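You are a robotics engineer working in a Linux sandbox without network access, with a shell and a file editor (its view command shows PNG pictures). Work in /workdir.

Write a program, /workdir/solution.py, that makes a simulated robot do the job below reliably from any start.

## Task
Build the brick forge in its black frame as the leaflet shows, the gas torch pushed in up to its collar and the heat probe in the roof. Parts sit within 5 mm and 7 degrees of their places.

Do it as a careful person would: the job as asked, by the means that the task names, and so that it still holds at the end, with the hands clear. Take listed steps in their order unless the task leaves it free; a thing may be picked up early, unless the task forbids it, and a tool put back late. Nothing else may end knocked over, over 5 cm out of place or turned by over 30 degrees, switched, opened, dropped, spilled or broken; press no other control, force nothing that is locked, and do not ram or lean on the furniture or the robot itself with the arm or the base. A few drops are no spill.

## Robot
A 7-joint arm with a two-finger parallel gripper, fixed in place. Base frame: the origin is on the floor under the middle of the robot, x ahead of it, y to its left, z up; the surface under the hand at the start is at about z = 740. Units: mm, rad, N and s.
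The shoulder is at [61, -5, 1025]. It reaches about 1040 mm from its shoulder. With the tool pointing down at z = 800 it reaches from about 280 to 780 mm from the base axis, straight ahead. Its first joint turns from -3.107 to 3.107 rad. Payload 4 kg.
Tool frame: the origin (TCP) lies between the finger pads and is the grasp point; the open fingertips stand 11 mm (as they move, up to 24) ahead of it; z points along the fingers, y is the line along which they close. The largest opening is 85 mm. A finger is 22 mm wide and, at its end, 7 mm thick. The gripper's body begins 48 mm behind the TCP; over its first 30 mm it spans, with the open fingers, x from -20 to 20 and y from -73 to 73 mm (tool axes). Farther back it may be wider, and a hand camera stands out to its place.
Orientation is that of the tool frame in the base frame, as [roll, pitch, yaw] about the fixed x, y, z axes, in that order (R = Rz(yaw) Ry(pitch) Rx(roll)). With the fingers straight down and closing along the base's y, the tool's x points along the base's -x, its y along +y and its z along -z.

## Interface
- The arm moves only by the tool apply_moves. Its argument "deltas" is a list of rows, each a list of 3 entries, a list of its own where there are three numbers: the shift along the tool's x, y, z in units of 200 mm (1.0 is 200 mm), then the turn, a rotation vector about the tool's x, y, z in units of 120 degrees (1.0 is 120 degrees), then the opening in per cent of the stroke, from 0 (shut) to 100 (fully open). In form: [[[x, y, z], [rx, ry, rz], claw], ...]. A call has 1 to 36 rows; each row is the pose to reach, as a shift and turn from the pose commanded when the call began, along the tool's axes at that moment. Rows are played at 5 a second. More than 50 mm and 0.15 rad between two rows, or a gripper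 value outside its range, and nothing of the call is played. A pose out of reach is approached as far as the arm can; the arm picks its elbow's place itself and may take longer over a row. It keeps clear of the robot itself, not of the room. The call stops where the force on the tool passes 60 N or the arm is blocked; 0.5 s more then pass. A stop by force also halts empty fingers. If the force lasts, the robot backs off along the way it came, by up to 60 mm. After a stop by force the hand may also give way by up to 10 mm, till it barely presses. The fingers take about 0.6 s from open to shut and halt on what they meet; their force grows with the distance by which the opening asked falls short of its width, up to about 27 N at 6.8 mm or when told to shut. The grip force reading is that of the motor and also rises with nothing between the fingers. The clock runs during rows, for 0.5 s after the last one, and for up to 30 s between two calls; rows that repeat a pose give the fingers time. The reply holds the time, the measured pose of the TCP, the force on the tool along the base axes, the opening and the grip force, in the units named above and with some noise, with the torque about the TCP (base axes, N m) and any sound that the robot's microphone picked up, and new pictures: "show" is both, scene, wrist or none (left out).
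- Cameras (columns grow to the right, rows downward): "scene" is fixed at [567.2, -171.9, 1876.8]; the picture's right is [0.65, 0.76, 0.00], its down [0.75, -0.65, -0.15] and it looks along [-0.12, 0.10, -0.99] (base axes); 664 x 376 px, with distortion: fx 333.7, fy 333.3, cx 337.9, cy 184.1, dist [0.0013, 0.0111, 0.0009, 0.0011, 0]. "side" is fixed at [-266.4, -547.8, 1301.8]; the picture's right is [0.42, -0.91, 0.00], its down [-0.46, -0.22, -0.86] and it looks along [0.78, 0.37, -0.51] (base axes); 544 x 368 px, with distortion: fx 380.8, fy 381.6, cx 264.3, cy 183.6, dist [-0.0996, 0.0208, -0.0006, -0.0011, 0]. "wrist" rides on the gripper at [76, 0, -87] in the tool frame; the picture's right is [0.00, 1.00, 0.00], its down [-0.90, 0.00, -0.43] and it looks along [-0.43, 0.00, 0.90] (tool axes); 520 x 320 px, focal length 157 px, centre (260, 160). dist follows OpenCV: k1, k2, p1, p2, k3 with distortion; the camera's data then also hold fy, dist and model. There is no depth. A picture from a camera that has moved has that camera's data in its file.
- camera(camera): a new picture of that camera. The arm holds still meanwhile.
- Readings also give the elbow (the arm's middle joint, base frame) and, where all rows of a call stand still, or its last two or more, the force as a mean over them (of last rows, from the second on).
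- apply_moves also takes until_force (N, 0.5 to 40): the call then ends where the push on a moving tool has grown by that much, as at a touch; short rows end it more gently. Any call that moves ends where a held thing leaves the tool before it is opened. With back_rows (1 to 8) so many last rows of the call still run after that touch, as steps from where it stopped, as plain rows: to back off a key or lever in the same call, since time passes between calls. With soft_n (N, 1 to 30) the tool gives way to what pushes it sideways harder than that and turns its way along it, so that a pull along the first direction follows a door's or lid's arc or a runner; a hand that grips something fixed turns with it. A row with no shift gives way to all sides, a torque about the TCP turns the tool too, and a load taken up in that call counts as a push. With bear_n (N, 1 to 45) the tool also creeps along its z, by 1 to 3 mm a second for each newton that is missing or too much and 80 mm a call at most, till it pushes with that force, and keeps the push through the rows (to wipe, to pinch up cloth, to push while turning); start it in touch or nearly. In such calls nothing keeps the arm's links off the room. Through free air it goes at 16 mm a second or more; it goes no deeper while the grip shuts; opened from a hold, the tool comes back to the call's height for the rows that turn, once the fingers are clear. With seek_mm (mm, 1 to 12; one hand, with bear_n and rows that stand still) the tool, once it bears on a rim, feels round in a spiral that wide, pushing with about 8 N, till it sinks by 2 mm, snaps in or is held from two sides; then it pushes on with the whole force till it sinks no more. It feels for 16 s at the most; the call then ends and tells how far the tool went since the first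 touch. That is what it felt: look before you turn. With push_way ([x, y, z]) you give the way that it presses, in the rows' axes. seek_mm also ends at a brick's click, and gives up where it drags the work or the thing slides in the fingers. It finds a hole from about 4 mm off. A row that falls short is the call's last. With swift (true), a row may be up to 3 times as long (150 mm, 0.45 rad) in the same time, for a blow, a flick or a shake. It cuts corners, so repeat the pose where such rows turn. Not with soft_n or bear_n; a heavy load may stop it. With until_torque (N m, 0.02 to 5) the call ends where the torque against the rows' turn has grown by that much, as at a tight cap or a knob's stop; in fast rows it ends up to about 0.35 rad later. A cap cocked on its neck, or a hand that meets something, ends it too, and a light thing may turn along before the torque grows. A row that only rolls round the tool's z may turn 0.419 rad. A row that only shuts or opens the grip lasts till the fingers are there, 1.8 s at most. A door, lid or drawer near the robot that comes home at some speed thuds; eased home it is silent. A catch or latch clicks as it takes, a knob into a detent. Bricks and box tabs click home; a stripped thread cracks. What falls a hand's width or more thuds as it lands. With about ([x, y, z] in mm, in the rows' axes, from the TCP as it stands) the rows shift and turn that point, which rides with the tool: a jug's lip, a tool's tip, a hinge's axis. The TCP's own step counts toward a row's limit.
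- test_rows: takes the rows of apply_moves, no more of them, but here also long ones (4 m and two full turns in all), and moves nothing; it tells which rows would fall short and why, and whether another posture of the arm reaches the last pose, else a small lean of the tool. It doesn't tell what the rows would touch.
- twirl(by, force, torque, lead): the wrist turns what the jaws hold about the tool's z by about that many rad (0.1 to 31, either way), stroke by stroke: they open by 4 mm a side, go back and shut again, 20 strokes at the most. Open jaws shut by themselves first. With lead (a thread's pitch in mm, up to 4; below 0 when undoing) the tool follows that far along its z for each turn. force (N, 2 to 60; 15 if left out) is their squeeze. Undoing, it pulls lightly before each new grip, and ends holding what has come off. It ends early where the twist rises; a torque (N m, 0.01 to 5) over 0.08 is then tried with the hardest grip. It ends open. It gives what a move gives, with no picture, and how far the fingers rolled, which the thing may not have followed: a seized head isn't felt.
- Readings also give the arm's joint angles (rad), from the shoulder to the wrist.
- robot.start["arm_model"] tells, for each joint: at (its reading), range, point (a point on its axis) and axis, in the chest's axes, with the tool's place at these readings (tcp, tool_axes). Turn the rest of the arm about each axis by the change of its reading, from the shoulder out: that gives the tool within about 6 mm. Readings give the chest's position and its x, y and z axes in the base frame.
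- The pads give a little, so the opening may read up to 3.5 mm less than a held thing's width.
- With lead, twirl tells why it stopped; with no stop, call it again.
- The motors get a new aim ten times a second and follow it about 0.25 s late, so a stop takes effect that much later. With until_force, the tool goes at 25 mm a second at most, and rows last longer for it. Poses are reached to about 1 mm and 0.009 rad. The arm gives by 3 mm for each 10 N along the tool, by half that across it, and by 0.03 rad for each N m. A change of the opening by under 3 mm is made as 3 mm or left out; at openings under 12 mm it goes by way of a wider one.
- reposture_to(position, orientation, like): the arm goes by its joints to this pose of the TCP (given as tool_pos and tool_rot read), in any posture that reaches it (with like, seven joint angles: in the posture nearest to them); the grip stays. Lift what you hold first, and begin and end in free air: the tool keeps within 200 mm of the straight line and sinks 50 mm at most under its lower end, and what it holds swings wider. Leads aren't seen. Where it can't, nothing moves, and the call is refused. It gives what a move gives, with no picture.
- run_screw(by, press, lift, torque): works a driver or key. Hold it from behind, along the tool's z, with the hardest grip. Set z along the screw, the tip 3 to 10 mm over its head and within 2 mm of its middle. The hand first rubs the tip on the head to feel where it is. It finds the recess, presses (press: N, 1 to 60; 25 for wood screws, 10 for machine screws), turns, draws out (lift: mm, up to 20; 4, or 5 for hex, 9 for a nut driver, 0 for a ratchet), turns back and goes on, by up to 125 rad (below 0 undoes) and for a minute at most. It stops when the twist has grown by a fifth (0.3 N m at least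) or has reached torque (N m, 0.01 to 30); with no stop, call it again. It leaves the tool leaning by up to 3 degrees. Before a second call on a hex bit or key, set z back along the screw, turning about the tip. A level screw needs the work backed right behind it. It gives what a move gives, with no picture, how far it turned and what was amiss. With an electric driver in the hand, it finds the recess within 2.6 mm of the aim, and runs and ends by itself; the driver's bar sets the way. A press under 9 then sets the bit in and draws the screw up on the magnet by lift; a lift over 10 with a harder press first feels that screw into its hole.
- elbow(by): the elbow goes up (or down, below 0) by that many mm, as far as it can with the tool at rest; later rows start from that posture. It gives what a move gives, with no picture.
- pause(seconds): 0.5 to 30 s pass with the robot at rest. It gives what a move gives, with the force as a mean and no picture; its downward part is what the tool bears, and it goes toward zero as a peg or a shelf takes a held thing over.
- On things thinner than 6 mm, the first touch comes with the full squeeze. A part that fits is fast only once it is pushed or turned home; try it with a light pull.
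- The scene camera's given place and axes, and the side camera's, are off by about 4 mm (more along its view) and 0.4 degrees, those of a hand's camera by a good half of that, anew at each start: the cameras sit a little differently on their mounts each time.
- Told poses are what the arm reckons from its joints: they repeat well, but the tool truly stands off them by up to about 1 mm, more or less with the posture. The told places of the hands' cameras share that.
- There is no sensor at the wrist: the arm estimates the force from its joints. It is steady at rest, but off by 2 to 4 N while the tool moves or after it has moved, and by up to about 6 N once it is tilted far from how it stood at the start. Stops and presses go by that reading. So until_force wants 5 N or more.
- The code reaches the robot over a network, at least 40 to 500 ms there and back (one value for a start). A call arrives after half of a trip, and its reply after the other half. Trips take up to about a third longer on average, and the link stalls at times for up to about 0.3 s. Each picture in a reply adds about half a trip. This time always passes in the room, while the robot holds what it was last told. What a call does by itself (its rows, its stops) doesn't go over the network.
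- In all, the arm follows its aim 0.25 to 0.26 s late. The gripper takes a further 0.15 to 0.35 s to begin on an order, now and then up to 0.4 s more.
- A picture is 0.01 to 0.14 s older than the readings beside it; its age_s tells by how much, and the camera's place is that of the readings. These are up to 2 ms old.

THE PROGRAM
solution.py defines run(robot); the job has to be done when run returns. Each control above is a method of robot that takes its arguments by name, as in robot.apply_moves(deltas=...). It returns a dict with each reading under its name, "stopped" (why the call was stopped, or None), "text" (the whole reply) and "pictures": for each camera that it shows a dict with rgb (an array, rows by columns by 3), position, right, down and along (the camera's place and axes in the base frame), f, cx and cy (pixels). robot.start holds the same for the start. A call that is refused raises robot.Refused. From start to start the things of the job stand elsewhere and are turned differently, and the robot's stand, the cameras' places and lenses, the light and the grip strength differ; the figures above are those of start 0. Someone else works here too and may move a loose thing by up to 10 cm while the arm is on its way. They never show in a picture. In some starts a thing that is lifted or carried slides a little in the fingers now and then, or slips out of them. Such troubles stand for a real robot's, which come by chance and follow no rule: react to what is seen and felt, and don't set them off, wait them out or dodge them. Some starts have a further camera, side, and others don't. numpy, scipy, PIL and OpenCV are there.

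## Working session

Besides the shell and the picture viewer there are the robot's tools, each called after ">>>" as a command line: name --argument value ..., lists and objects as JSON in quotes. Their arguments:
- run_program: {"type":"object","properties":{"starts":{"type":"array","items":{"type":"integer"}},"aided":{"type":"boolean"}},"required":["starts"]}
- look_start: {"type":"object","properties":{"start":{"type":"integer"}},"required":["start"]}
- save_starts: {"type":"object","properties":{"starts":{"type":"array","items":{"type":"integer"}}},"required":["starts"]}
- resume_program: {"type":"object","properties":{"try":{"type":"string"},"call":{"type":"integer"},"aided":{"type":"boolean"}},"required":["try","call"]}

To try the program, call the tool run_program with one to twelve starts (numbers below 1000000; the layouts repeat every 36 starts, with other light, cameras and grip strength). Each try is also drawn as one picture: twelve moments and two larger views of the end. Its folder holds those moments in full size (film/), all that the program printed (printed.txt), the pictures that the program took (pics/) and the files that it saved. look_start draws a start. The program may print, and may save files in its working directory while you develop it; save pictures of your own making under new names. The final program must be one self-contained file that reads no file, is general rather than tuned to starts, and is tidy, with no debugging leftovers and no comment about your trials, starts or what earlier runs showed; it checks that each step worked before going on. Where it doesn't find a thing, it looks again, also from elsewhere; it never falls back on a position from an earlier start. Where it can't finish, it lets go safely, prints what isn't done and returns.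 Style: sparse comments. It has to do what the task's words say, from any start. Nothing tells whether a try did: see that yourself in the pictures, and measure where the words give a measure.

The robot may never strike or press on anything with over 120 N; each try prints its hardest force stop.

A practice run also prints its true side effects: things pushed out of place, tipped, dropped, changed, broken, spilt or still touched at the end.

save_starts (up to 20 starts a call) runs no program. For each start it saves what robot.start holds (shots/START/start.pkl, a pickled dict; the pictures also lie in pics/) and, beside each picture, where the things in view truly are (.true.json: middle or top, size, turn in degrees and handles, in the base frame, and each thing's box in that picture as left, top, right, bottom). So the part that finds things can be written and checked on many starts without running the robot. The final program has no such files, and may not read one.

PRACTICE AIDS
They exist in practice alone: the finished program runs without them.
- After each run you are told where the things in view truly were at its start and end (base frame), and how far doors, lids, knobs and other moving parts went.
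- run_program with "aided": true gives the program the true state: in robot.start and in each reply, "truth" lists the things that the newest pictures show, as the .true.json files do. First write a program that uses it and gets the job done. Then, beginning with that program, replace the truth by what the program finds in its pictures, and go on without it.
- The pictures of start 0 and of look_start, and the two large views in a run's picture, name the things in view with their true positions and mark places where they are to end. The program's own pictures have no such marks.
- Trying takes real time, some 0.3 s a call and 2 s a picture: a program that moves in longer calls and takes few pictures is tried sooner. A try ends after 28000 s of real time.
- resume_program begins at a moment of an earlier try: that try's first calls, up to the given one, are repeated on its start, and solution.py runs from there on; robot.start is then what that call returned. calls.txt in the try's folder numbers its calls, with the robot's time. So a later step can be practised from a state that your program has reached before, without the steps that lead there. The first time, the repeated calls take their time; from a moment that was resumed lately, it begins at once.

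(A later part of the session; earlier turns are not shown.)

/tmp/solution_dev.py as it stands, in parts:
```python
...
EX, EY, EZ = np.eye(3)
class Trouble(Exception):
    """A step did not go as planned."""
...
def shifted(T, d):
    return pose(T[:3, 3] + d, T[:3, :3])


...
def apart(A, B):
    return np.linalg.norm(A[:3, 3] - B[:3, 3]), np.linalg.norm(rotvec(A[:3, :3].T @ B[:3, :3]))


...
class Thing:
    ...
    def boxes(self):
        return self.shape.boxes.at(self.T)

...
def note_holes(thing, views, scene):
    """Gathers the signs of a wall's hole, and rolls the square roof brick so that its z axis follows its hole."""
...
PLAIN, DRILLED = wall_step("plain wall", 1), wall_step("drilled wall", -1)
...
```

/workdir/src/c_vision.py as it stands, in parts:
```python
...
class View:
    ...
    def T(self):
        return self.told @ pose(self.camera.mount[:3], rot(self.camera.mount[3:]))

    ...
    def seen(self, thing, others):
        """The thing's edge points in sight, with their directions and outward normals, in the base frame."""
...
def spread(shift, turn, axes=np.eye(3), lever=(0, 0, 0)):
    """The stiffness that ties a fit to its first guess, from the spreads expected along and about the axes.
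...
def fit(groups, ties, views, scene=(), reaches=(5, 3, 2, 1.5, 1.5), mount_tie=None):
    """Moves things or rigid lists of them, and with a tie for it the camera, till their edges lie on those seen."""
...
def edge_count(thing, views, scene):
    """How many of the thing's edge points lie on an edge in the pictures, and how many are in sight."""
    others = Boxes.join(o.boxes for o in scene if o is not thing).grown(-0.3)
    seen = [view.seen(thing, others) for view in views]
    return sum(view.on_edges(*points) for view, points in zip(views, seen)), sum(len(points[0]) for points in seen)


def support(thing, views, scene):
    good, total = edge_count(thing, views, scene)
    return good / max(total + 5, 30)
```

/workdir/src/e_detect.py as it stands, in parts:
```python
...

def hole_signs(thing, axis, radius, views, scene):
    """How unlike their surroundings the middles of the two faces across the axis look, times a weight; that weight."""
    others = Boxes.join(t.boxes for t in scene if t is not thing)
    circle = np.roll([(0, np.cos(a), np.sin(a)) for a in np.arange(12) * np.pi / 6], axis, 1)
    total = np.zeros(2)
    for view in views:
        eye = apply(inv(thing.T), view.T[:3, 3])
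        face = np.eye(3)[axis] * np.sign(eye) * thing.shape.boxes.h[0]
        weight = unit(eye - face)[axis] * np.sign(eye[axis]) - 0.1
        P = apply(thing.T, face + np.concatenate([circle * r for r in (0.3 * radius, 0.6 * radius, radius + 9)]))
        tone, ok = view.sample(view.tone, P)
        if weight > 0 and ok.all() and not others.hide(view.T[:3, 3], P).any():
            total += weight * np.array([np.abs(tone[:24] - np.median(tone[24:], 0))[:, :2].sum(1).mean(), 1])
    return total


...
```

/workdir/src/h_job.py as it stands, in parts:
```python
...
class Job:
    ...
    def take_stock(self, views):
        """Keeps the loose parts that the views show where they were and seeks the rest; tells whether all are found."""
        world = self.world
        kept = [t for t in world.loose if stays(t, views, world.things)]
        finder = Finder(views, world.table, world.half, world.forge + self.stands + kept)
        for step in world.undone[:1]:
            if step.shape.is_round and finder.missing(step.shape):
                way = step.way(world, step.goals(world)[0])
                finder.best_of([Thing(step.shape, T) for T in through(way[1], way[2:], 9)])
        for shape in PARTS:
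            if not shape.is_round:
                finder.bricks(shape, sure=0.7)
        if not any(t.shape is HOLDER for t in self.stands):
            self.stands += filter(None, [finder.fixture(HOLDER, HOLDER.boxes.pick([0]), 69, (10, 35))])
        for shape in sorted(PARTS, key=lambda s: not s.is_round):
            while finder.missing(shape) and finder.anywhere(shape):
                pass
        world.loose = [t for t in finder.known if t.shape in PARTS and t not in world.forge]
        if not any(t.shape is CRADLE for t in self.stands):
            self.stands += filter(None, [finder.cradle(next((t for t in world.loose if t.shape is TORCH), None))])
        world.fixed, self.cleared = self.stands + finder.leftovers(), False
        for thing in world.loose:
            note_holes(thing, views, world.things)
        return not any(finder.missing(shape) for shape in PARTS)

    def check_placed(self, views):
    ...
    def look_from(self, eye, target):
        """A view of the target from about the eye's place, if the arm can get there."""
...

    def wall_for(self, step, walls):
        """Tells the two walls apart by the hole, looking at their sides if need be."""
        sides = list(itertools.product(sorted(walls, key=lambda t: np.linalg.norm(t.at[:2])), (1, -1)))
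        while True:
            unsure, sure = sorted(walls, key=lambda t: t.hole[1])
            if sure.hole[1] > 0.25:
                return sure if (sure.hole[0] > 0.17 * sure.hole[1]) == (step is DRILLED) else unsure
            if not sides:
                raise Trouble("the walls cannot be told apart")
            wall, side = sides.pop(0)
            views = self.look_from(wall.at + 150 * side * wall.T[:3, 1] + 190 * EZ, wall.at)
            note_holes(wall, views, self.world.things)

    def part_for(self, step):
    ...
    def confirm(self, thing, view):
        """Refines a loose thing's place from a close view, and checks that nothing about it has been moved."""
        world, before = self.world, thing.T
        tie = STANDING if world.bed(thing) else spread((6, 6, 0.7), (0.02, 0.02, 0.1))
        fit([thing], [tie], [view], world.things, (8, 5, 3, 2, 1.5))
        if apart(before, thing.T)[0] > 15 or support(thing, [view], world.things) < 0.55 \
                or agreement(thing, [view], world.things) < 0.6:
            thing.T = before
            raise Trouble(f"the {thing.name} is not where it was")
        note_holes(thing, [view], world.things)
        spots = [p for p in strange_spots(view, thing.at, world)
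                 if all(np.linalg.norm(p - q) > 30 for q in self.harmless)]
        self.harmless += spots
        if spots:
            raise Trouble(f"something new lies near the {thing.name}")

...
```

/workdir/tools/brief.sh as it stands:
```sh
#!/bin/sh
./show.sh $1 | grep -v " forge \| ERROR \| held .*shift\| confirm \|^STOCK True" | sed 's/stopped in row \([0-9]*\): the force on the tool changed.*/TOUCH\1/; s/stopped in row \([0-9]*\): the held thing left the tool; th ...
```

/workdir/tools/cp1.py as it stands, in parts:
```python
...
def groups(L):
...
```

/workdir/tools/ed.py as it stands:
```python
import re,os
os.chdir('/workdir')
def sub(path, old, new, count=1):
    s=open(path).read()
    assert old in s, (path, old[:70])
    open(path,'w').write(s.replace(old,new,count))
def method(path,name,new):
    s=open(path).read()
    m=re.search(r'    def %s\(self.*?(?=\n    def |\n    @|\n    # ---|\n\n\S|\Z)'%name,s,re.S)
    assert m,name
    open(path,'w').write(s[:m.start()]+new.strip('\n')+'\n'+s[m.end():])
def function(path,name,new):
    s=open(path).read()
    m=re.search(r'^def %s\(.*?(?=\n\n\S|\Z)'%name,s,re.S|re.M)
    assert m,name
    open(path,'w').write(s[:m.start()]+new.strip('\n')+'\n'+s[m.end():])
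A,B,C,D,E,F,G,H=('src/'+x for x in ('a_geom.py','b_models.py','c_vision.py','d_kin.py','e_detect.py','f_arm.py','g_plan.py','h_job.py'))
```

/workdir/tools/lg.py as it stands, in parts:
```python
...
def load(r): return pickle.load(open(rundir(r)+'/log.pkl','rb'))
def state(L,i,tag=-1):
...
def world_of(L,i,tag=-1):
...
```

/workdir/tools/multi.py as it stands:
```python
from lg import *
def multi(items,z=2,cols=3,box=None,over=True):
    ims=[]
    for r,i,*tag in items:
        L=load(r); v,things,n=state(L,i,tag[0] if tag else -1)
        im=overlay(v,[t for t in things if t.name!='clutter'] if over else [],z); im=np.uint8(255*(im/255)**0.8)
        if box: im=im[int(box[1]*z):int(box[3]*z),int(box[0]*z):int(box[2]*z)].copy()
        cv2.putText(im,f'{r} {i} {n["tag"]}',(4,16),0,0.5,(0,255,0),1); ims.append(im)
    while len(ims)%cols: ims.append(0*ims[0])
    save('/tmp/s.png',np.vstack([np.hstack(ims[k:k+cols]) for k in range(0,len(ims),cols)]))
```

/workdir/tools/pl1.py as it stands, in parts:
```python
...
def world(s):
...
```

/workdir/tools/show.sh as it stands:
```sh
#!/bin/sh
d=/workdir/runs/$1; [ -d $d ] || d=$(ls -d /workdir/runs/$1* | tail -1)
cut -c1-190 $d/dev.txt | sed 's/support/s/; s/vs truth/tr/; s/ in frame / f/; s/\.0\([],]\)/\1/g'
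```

```bash
cd /workdir/tools; ./brief.sh 034_start39 | grep -v "^PLACED" | cut -c1-150 | tail -42;  ./show.sh 034_start71 | sed -n 10,40p | cut -c1-150
```

```text
  ANYWHERE heat probe ('[682,174,750]', '[-0.13,-0,0.99]', np.float64(0.89), 'tr [-0.3,-0.6,0.4] tilt 83')
  ANYWHERE gas torch ('[752,130,759]', '[-0.03,-0,1]', np.float64(0.86), 'tr [-0.8,-0.4,-0.3] tilt 2')
FRAME [575,260.4,740] -0.0 moved [0.7,0.6,-0] mount [-0.1,-1.7,0.1,2.4,0.8,-2.1]
MOVE hearth slab -> hearth slab c0.9 w55.0 o81 G [0,0,17] z [0,-0,-1] @126
MOVE wall -> plain wall c4.7 w32.0 o58 G [-1,0,33] z [0.28,0.27,-0.92] @175
   t117 play 1 jaws 0/35.7  off [-0,0.2,5.4] [0,-2,1] F [0,-4,3]  
   t119 play 8 jaws 0/31.8  off [-0.1,-0.4,-0.6] [-4,-2,2] F [0,-3,-6]  
MOVE wall -> drilled wall c0.6 w32.0 o58 G [-3,0,33] z [-0.02,0.36,-0.93] @217
MOVE back -> back c1.8 w32.0 o40 G [0,15,36] z [0.4,-0.45,-0.8] @281
MOVE roof -> back roof c0.6 w48.0 o74 G [0,0,17] z [-0,0,-1] @344
MOVE roof -> front roof c0.4 w48.0 o74 G [0,0,9] z [-0,0,-1] @383
   t308 play 1 jaws 0/0.0  off [-0,-0.1,0.3] [-2,-4,1] F [1,0,-2]  
TROUBLE the fingers did not close on the roof
  NOT STAYING roof [486,-206,756] 0.11 0.00
MOVE roof -> front roof c0.4 w48.0 o74 G [0,0,9] z [-0,-0,-1] @447
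MOVE drilled roof -> drilled roof c0.9 w52.0 o78 G [0,0,33] z [0,-0,-1] @492
MOVE door -> aside c0.4 w32.0 o58 G [0,0,36] z [-0,-0,-1] @544
MOVE gas torch -> gas torch c0.1 w21 o47 G [29,0,11] z [-0.01,-0.09,-1] @583
   t498 play 8 jaws 0/20.6  off [-0.5,0.1,-0.7] [2,-2,1] F [-0,-1,-6]  
   t527 play 9 jaws 0/0.0  off [0.1,-0.5,0.2] [4,3,-0] F [0,-2,-1] LEFT9 ['heard: thud']
TROUBLE the gas torch has slipped out of the fingers
  ANYWHERE gas torch ('[558,-56,775]', '[0.22,-0,0.98]', np.float64(0.82), 'tr [-0.3,-0,1.5] tilt 26')
MOVE gas torch -> aside c0.4 w21 o47 G [13,0,11] z [0.01,-0.02,-1] @728
   t610 play 8 jaws 0/0.0  off [0.4,0.6,-19.1] [-1,-1,-2] F [-0,-1,0] LEFT7 
TROUBLE the gas torch has slipped out of the fingers
  ANYWHERE gas torch ('[584,-47,779]', '[0.3,0.01,0.95]', np.float64(0.92), 'tr [0.3,0.2,-0.6] tilt 123')
MOVE gas torch -> gas torch c1.4 w21 o47 G [28,0,19] z [-0.09,0.66,-0.74] @814
MOVE heat probe -> aside c2.9 w10 o18 G [-8,-0,18] z [-0.06,0.09,-0.99] @887
MOVE heat probe -> heat probe c1.1 w28 o54 G [-47,-0,16] z [-0.37,-0.37,-0.85] @930
MOVE door -> left door c0.9 w40.0 o66 G [7,0,35] z [-0.14,-0.19,-0.97] @981
MOVE door -> right door c1.0 w40.0 o66 G [-7,0,43] z [0.06,0.11,-0.99] @1025
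   t874 play 10 jaws 0/0.0  off [-0.2,-67.9,0.9] [23,5,-157] F [2,-1,-2] LEFT9 ['heard: thud']
TROUBLE the door has slipped out of the fingers
  ANYWHERE door ('[455,-167,756]', '[-1,-0.01,0]', np.float64(0.9), 'tr [-0.5,0.3,0.2] tilt 90')
MOVE door -> aside c1.2 w40.0 o66 G [-16,0,8] z [-0.55,-0.26,-0.8] @1085
MOVE door -> right door c1.0 w40.0 o66 G [7,0,43] z [-0.11,-0.03,-0.99] @1123
TROUBLE no free way for the arm
MOVE door -> right door c1.0 w40.0 o66 G [7,0,43] z [-0.11,-0.03,-0.99] @1150
END @1220
  #11 held hearth slab shift [0.4,0.4,-0.2] turn [-1,9,-1] s 0.91 tr [-1.1,-1.3,-1.1] tilt 0 f[-4.9,0.4,72.9]
  #11 forge [-0.11,0.08,-0.01] 0.2
  #12 held hearth slab shift [-0.4,0.2,0.4] turn [-0,4,1] s 0.81 tr [-0.2,-1.5,-0.1] tilt 0 f[1.1,0.2,24.9]
  #12 ERROR hearth slab mean [1.1,0.2,-0.1] max [1.2,0.3,0.5] tr [-0.2,-1.5,-0.1] tilt 0
  #13 ERROR hearth slab mean [-0.6,0.1,-0.5] max [0.8,0.3,1.2] tr [-1.9,-1.6,-0.5] tilt 0
  #13 ERROR hearth slab mean [-0.6,0.1,-0.5] max [0.8,0.3,1.2] tr [-1.9,-1.6,-0.5] tilt 0
MOVE wall brick -> plain wall cost 0.5 width 32.0 open 58 G [1,0,33] z [0.11,-0.04,-0.99] real 181
  #14 confirm wall brick [592.3,469.2,778] moved [-0.1,0,0] s 0.93 colour 0.98 tr [-0.7,-0.8,-0] tilt 0
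  #15 held wall brick shift [0.2,-0.5,-0] turn [-1,-9,-2] s 0.86 tr [-1,-1.3,-0] tilt 1 f[-31.9,259.3,38]
   t137 play 8 jaws 0/0.0  off [-0.3,-0.4,0.6] [-1,-1,-3] F [0,1,0] stopped in row 8: the held thing left the tool; the commande 
TROUBLE the wall brick has slipped out of the fingers
STOCK True 10 ['leafl', 'probe', 'torch', 'clutt', 'clutt', 'clutt', 'clutt'] holes [0.1,0.8] [0.04,1.09] crown [[0,0.04],[2.1,2.48]]
MOVE wall brick -> plain wall cost 0.4 width 32.0 open 58 G [0,0,33] z [0,0,-1] real 238
  #24 confirm wall brick [586.5,464.7,778] moved [-0,0.1,-0] s 0.92 colour 0.98 tr [-0.5,-1.3,-0] tilt 0
  #25 held wall brick shift [0.4,-0.6,-0.5] turn [-1,21,-5] s 0.83 tr [-1.9,-0.7,-0.5] tilt 0 f[-38.8,255,37.6]
   t210 play 8 jaws 0/11.1  off [2.4,1.9,-29] [6,1,0] F [-1,-1,2] stopped in row 6: the held thing left the tool; the commande 
TROUBLE the wall brick has slipped out of the fingers
STOCK True 10 ['leafl', 'probe', 'torch', 'clutt', 'clutt', 'clutt', 'clutt'] holes [0.11,1.22] [0.03,1.08] crown [[0,0.04],[2.24,2.48]]
MOVE wall brick -> plain wall cost 0.6 width 32.0 open 58 G [-3,0,33] z [0.01,0.36,-0.93] real 301
  #34 confirm wall brick [596.4,598.3,778] moved [-0.4,0.4,0] s 0.60 colour 0.80 tr [-1.6,-19.7,0] tilt 0
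  #35 held wall brick shift [17.9,-1.2,-6.5] turn [-4,-10,4] s 0.90 tr [-1,-0.1,0.1] tilt 1 f[-28.1,407.6,38.1]
TROUBLE the wall brick is not between the fingers as it should be
STOCK True 10 ['leafl', 'probe', 'torch', 'clutt', 'clutt', 'clutt', 'clutt'] holes [0.19,1.64] [0.03,2.09] crown [[0,0.04],[2.28,2.48]]
MOVE wall brick -> plain wall cost 0.4 width 32.0 open 58 G [0,0,33] z [0,-0,-1] real 361
  #44 confirm wall brick [585.6,463.3,778] moved [-0.1,0,-0] s 0.90 colour 0.97 tr [-0.4,-0.7,-0] tilt 0
  #45 held wall brick shift [0.4,-0.8,0] turn [-2,-8,-0] s 0.85 tr [-0.7,-1.6,0] tilt 1 f[-38.6,253.1,38.1]
  #46 held wall brick shift [-0.1,0.2,-0.1] turn [1,6,1] s 0.90 tr [-0.6,-0.7,0.2] tilt 1 f[-38.5,253,138.3]
  #47 held wall brick shift [0.1,0.2,-0.1] turn [0,-3,0] s 0.90 tr [-1,-1.1,0.3] tilt 1 f[-3.8,28.6,93.3]
  #47 forge [0.06,0.16,-0] -0.4
  #48 held wall brick shift [0.2,0.1,0.1] turn [0,-2,-0] s 0.87 tr [-0.8,-1.6,0.4] tilt 0 f[0.4,45,58.4]
  #48 ERROR plain wall mean [0.4,0.5,0.9] max [0.5,0.5,1.1] tr [-0.8,-1.6,0.4] tilt 0
```

```bash
cd /workdir/tools; ./show.sh 034_start71 | sed -n 1,6p | cut -c1-170; python3 - <<'EOF'
from multi import *
L=load('034_start71')
for i in (0,5,16,20,26,34):
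    for n in L[i]['notes']:
        print(i,n['tag'],[T[:3,3].round(1).tolist() for a,T,h in n['things'] if a=='wall brick'])
multi([('034_start71',i,-1) for i in (1,2,3,34)],1.6,2)
EOF
```

```text
  ANYWHERE heat probe ('[733,-39,750]', '[-0.13,0,0.99]', np.float64(0.87), 'tr [-1.3,-1.5,0.4] tilt 82')
  ANYWHERE gas torch ('[662,-169,759]', '[-0.03,0,1]', np.float64(0.87), 'tr [-1.4,-0.5,-0.3] tilt 2')
STOCK True 11 ['leafl', 'probe', 'torch', 'clutt', 'clutt'] holes [0.03,0.85] [0.09,0.19] crown [[0,0.04],[2.17,2.48]]
FRAME [623.8,209.2,740] -0.06 moved [0.2,-0.1,-0] mount [1.2,-0.6,-1,2.8,-4,-3.1]
STOCK True 11 ['leafl', 'probe', 'torch', 'clutt', 'clutt'] holes [0.03,2.9] [0.1,0.37] crown [[0,0.04],[2.87,3.08]]
MOVE hearth slab -> hearth slab cost 0.9 width 55.0 open 81 G [0,0,17] z [0,-0,-1] real 125
0 stock [[592.2, 469.3, 778.0], [596.1, 586.9, 778.0]]
0 stock [[592.4, 469.2, 778.0], [596.9, 597.8, 778.0]]
5 frame [[592.4, 469.2, 778.0], [596.9, 597.8, 778.0]]
5 stock [[592.4, 469.2, 778.0], [596.9, 597.8, 778.0]]
16 stock [[596.9, 597.8, 778.0], [586.5, 464.6, 778.0]]
20 stock [[596.9, 597.8, 778.0], [586.5, 464.6, 778.0]]
26 stock [[596.9, 597.8, 778.0], [585.7, 463.2, 778.0]]
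34 pre-confirm [[596.9, 597.8, 778.0], [585.7, 463.2, 778.0]]
34 confirm [[596.4, 598.3, 778.0], [585.7, 463.2, 778.0]]
```

View /tmp/s.png

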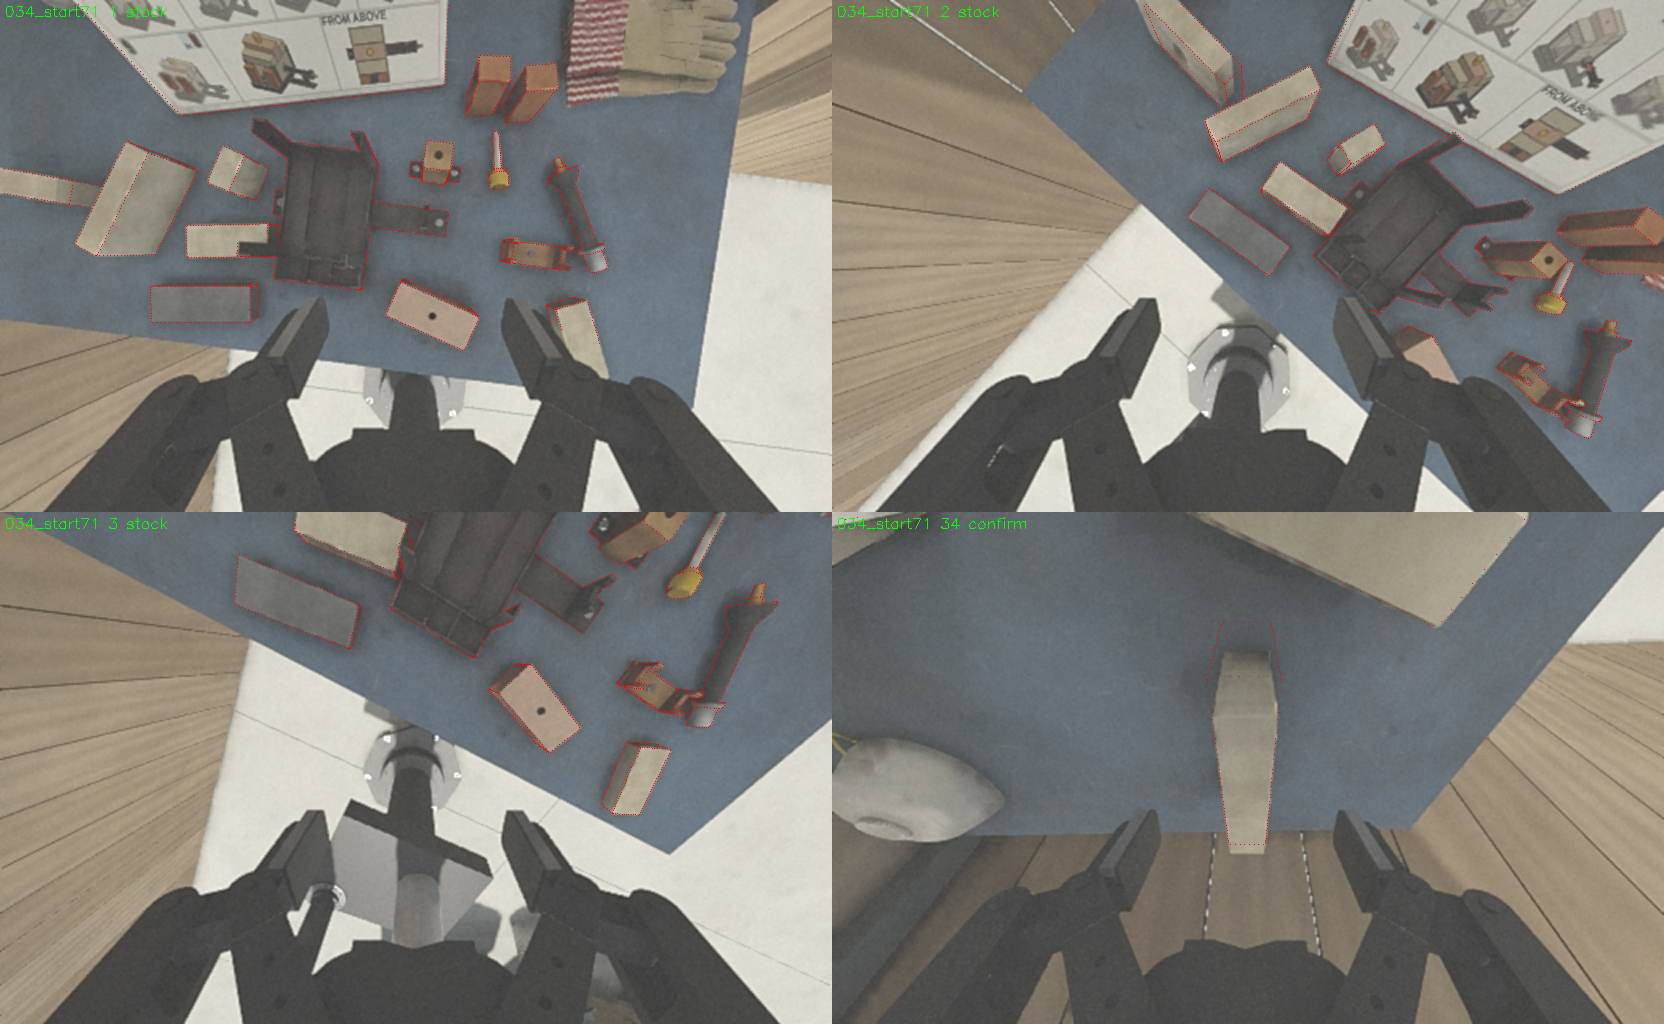

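```bash
cd /workdir/tools; python3 - <<'EOF'
from ed import *
sub(E,'''def hole_signs(''','''def slide(thing, views, scene):
    """A brick's long edges fit wherever it lies along them, so one that fits poorly is tried at other such places."""
    axis, others = thing.T[:3, thing.shape.boxes.h[0].argmax()], [t for t in scene if t is not thing]
    before = support(thing, views, others)
    if thing.shape.is_round or abs(axis[2]) > 0.1 or before > 0.8:
        return
    twins = [Thing(thing.shape, shifted(thing.T, d * axis)) for d in range(-60, 61, 2) if abs(d) > 4]
    twin = max(twins, key=lambda t: np.dot(edge_count(t, views, others), (2, -1)))
    fit([twin], [spread((1, 1, 0.1), (1e-3, 1e-3, 0.01))], views, others, (2, 1.5))
    if support(twin, views, others) > max(before + 0.1, 0.7):
        thing.T, thing.hole = twin.T, np.zeros(2)


def hole_signs(''')
sub(H,'''        for thing in world.loose:
            note_holes(thing, views, world.things)
''','''        for thing in world.loose:
            slide(thing, views, world.things)
            note_holes(thing, views, world.things)
''')
sub(H,'''(8, 5, 3, 2, 1.5))
        if apart(before''','''(8, 5, 3, 2, 1.5))
        slide(thing, [view], world.things)
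        if apart(before''')
method(H,'wall_for','''
    def wall_for(self, step, walls):
        """Tells the two walls apart by the hole, looking at their sides till it has been seen."""
        for wall, side in itertools.product(sorted(walls, key=lambda t: t.hole[1]), (1, -1)):
            if max(t.hole @ (1, -0.25) for t in walls) < 0.1:
                views = self.look_from(wall.at + 150 * side * wall.T[:3, 1] + 190 * EZ, wall.at)
                slide(wall, views, self.world.things)
                note_holes(wall, views, self.world.things)
        if max(t.hole[1] for t in walls) < 0.25:
            raise Trouble("the walls cannot be told apart")
        plain, drilled = sorted(walls, key=lambda t: (t.hole[0] + 0.03) / (t.hole[1] + 0.2))
        return drilled if step is DRILLED else plain
''')
EOF
cat > sl1.py <<'EOF'
from lg import *
import time
def tr(L,idx,t):
    c=[x for i in idx for x in L[i]['truth'] or [] if t.name in x['name']]
    return (t.at-min(c,key=lambda x:np.linalg.norm(t.at-x['centre']))['centre']).round(1) if c else None
for d in sorted(glob.glob('/workdir/runs/03[014]_*'))[int(sys.argv[1])::2]:
    L=load(d); groups={}; tried=0; t0=time.time()
    for i,p in enumerate(L):
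        for k,n in enumerate(p['notes']):
            if n['tag'] in ('stock','confirm'): groups.setdefault(n['tag']+str([b.round(4).tolist() for a,b,_ in n['things']]),[]).append((i,k))
    for key,g in groups.items():
        w,v,held,n=world_of(L,*g[0]); views=[state(L,i,k)[0] for i,k in g]
        things=w.loose
        if n['tag']=='confirm':
            pre=[x for x in L[g[0][0]]['notes'] if x['tag']=='pre-confirm'][-1]
            moved=[b for (a,b,_),(a2,b2,_) in zip(n['things'],pre['things']) if not np.allclose(b,b2)]
            things=[t for t in things if any(np.allclose(t.T,b) for b in moved)]
        for t in things:
            T=t.T; s=support(t,views,w.things); e=tr(L,[i for i,k in g],t); tried+=s<0.8 and not t.shape.is_round
            slide(t,views,w.things)
            if t.T is not T: print(d[-11:],n['tag'],[i for i,k in g],t.name,round(s,2),e,'->',round(support(t,views,w.things),2),tr(L,[i for i,k in g],t),flush=True)
            elif e is not None and 5<np.linalg.norm(e)<60 and not t.shape.is_round: print('  not fixed',d[-11:],n['tag'],g[0][0],t.name,round(s,2),e,flush=True)
    print(d[-11:],len(groups),'tried',tried,round(time.time()-t0),end='; ',flush=True)
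EOF
(python3 - 0 < sl1.py > /tmp/a0.txt 2>&1 &  python3 - 1 < sl1.py > /tmp/a1.txt 2>&1; wait); cat /tmp/a0.txt /tmp/a1.txt | cut -c1-400 | grep -v "not fixed /031_start39\|not fixed 031_start39"
```

```text
/030_start0 14 tried 1 3; 030_start18 14 tried 0 2; /030_start3 15 tried 1 2; 030_start34 20 tried 0 4; 030_start42 15 tried 0 2; 031_start38 24 tried 2 6; 031_start41 20 tried 0 3; 031_start44 13 tried 1 3; 031_start47 16 tried 0 3; 031_start53 15 tried 2 3;   not fixed 031_start59 stock 99 door brick 0.7 [ -1.7 -20.3   3.5]
031_start39 12 tried 91 98; 031_start43 19 tried 0 3; 031_start45 16 tried 0 2; 031_start49 15 tried 1 2; 031_start56 16 tried 1 2; 031_start61 18 tried 1 2; 034_start59 14 tried 1 1; 034_start63 17 tried 1 3; 034_start65 32 tried 1 5; 034_start68 13 tried 0 1; 034_start71 stock [0, 1, 2, 3, 4] wall brick 0.78 [ -1.9 -31.1  -0. ] -> 0.97 [-0.8 -0.9  0. ]
  not fixed 034_start71 stock 0 wall brick 0.84 [ -1.1 -20.2   0. ]
034_start71 stock [16, 17, 18, 19, 20, 21, 22, 23] wall brick 0.7 [ -1.1 -20.2   0. ] -> 0.97 [-0.6 -1.5  0. ]
034_start71 stock [26, 27, 28, 29, 30, 31, 32, 33] wall brick 0.71 [ -1.1 -20.2   0. ] -> 0.96 [-0.6 -1.7  0.1]
034_start71 confirm [34] wall brick 0.6 [ -1.6 -19.7   0. ] -> 0.93 [-0.8 -0.2 -0. ]
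034_start71 22 tried 4 6; 
```

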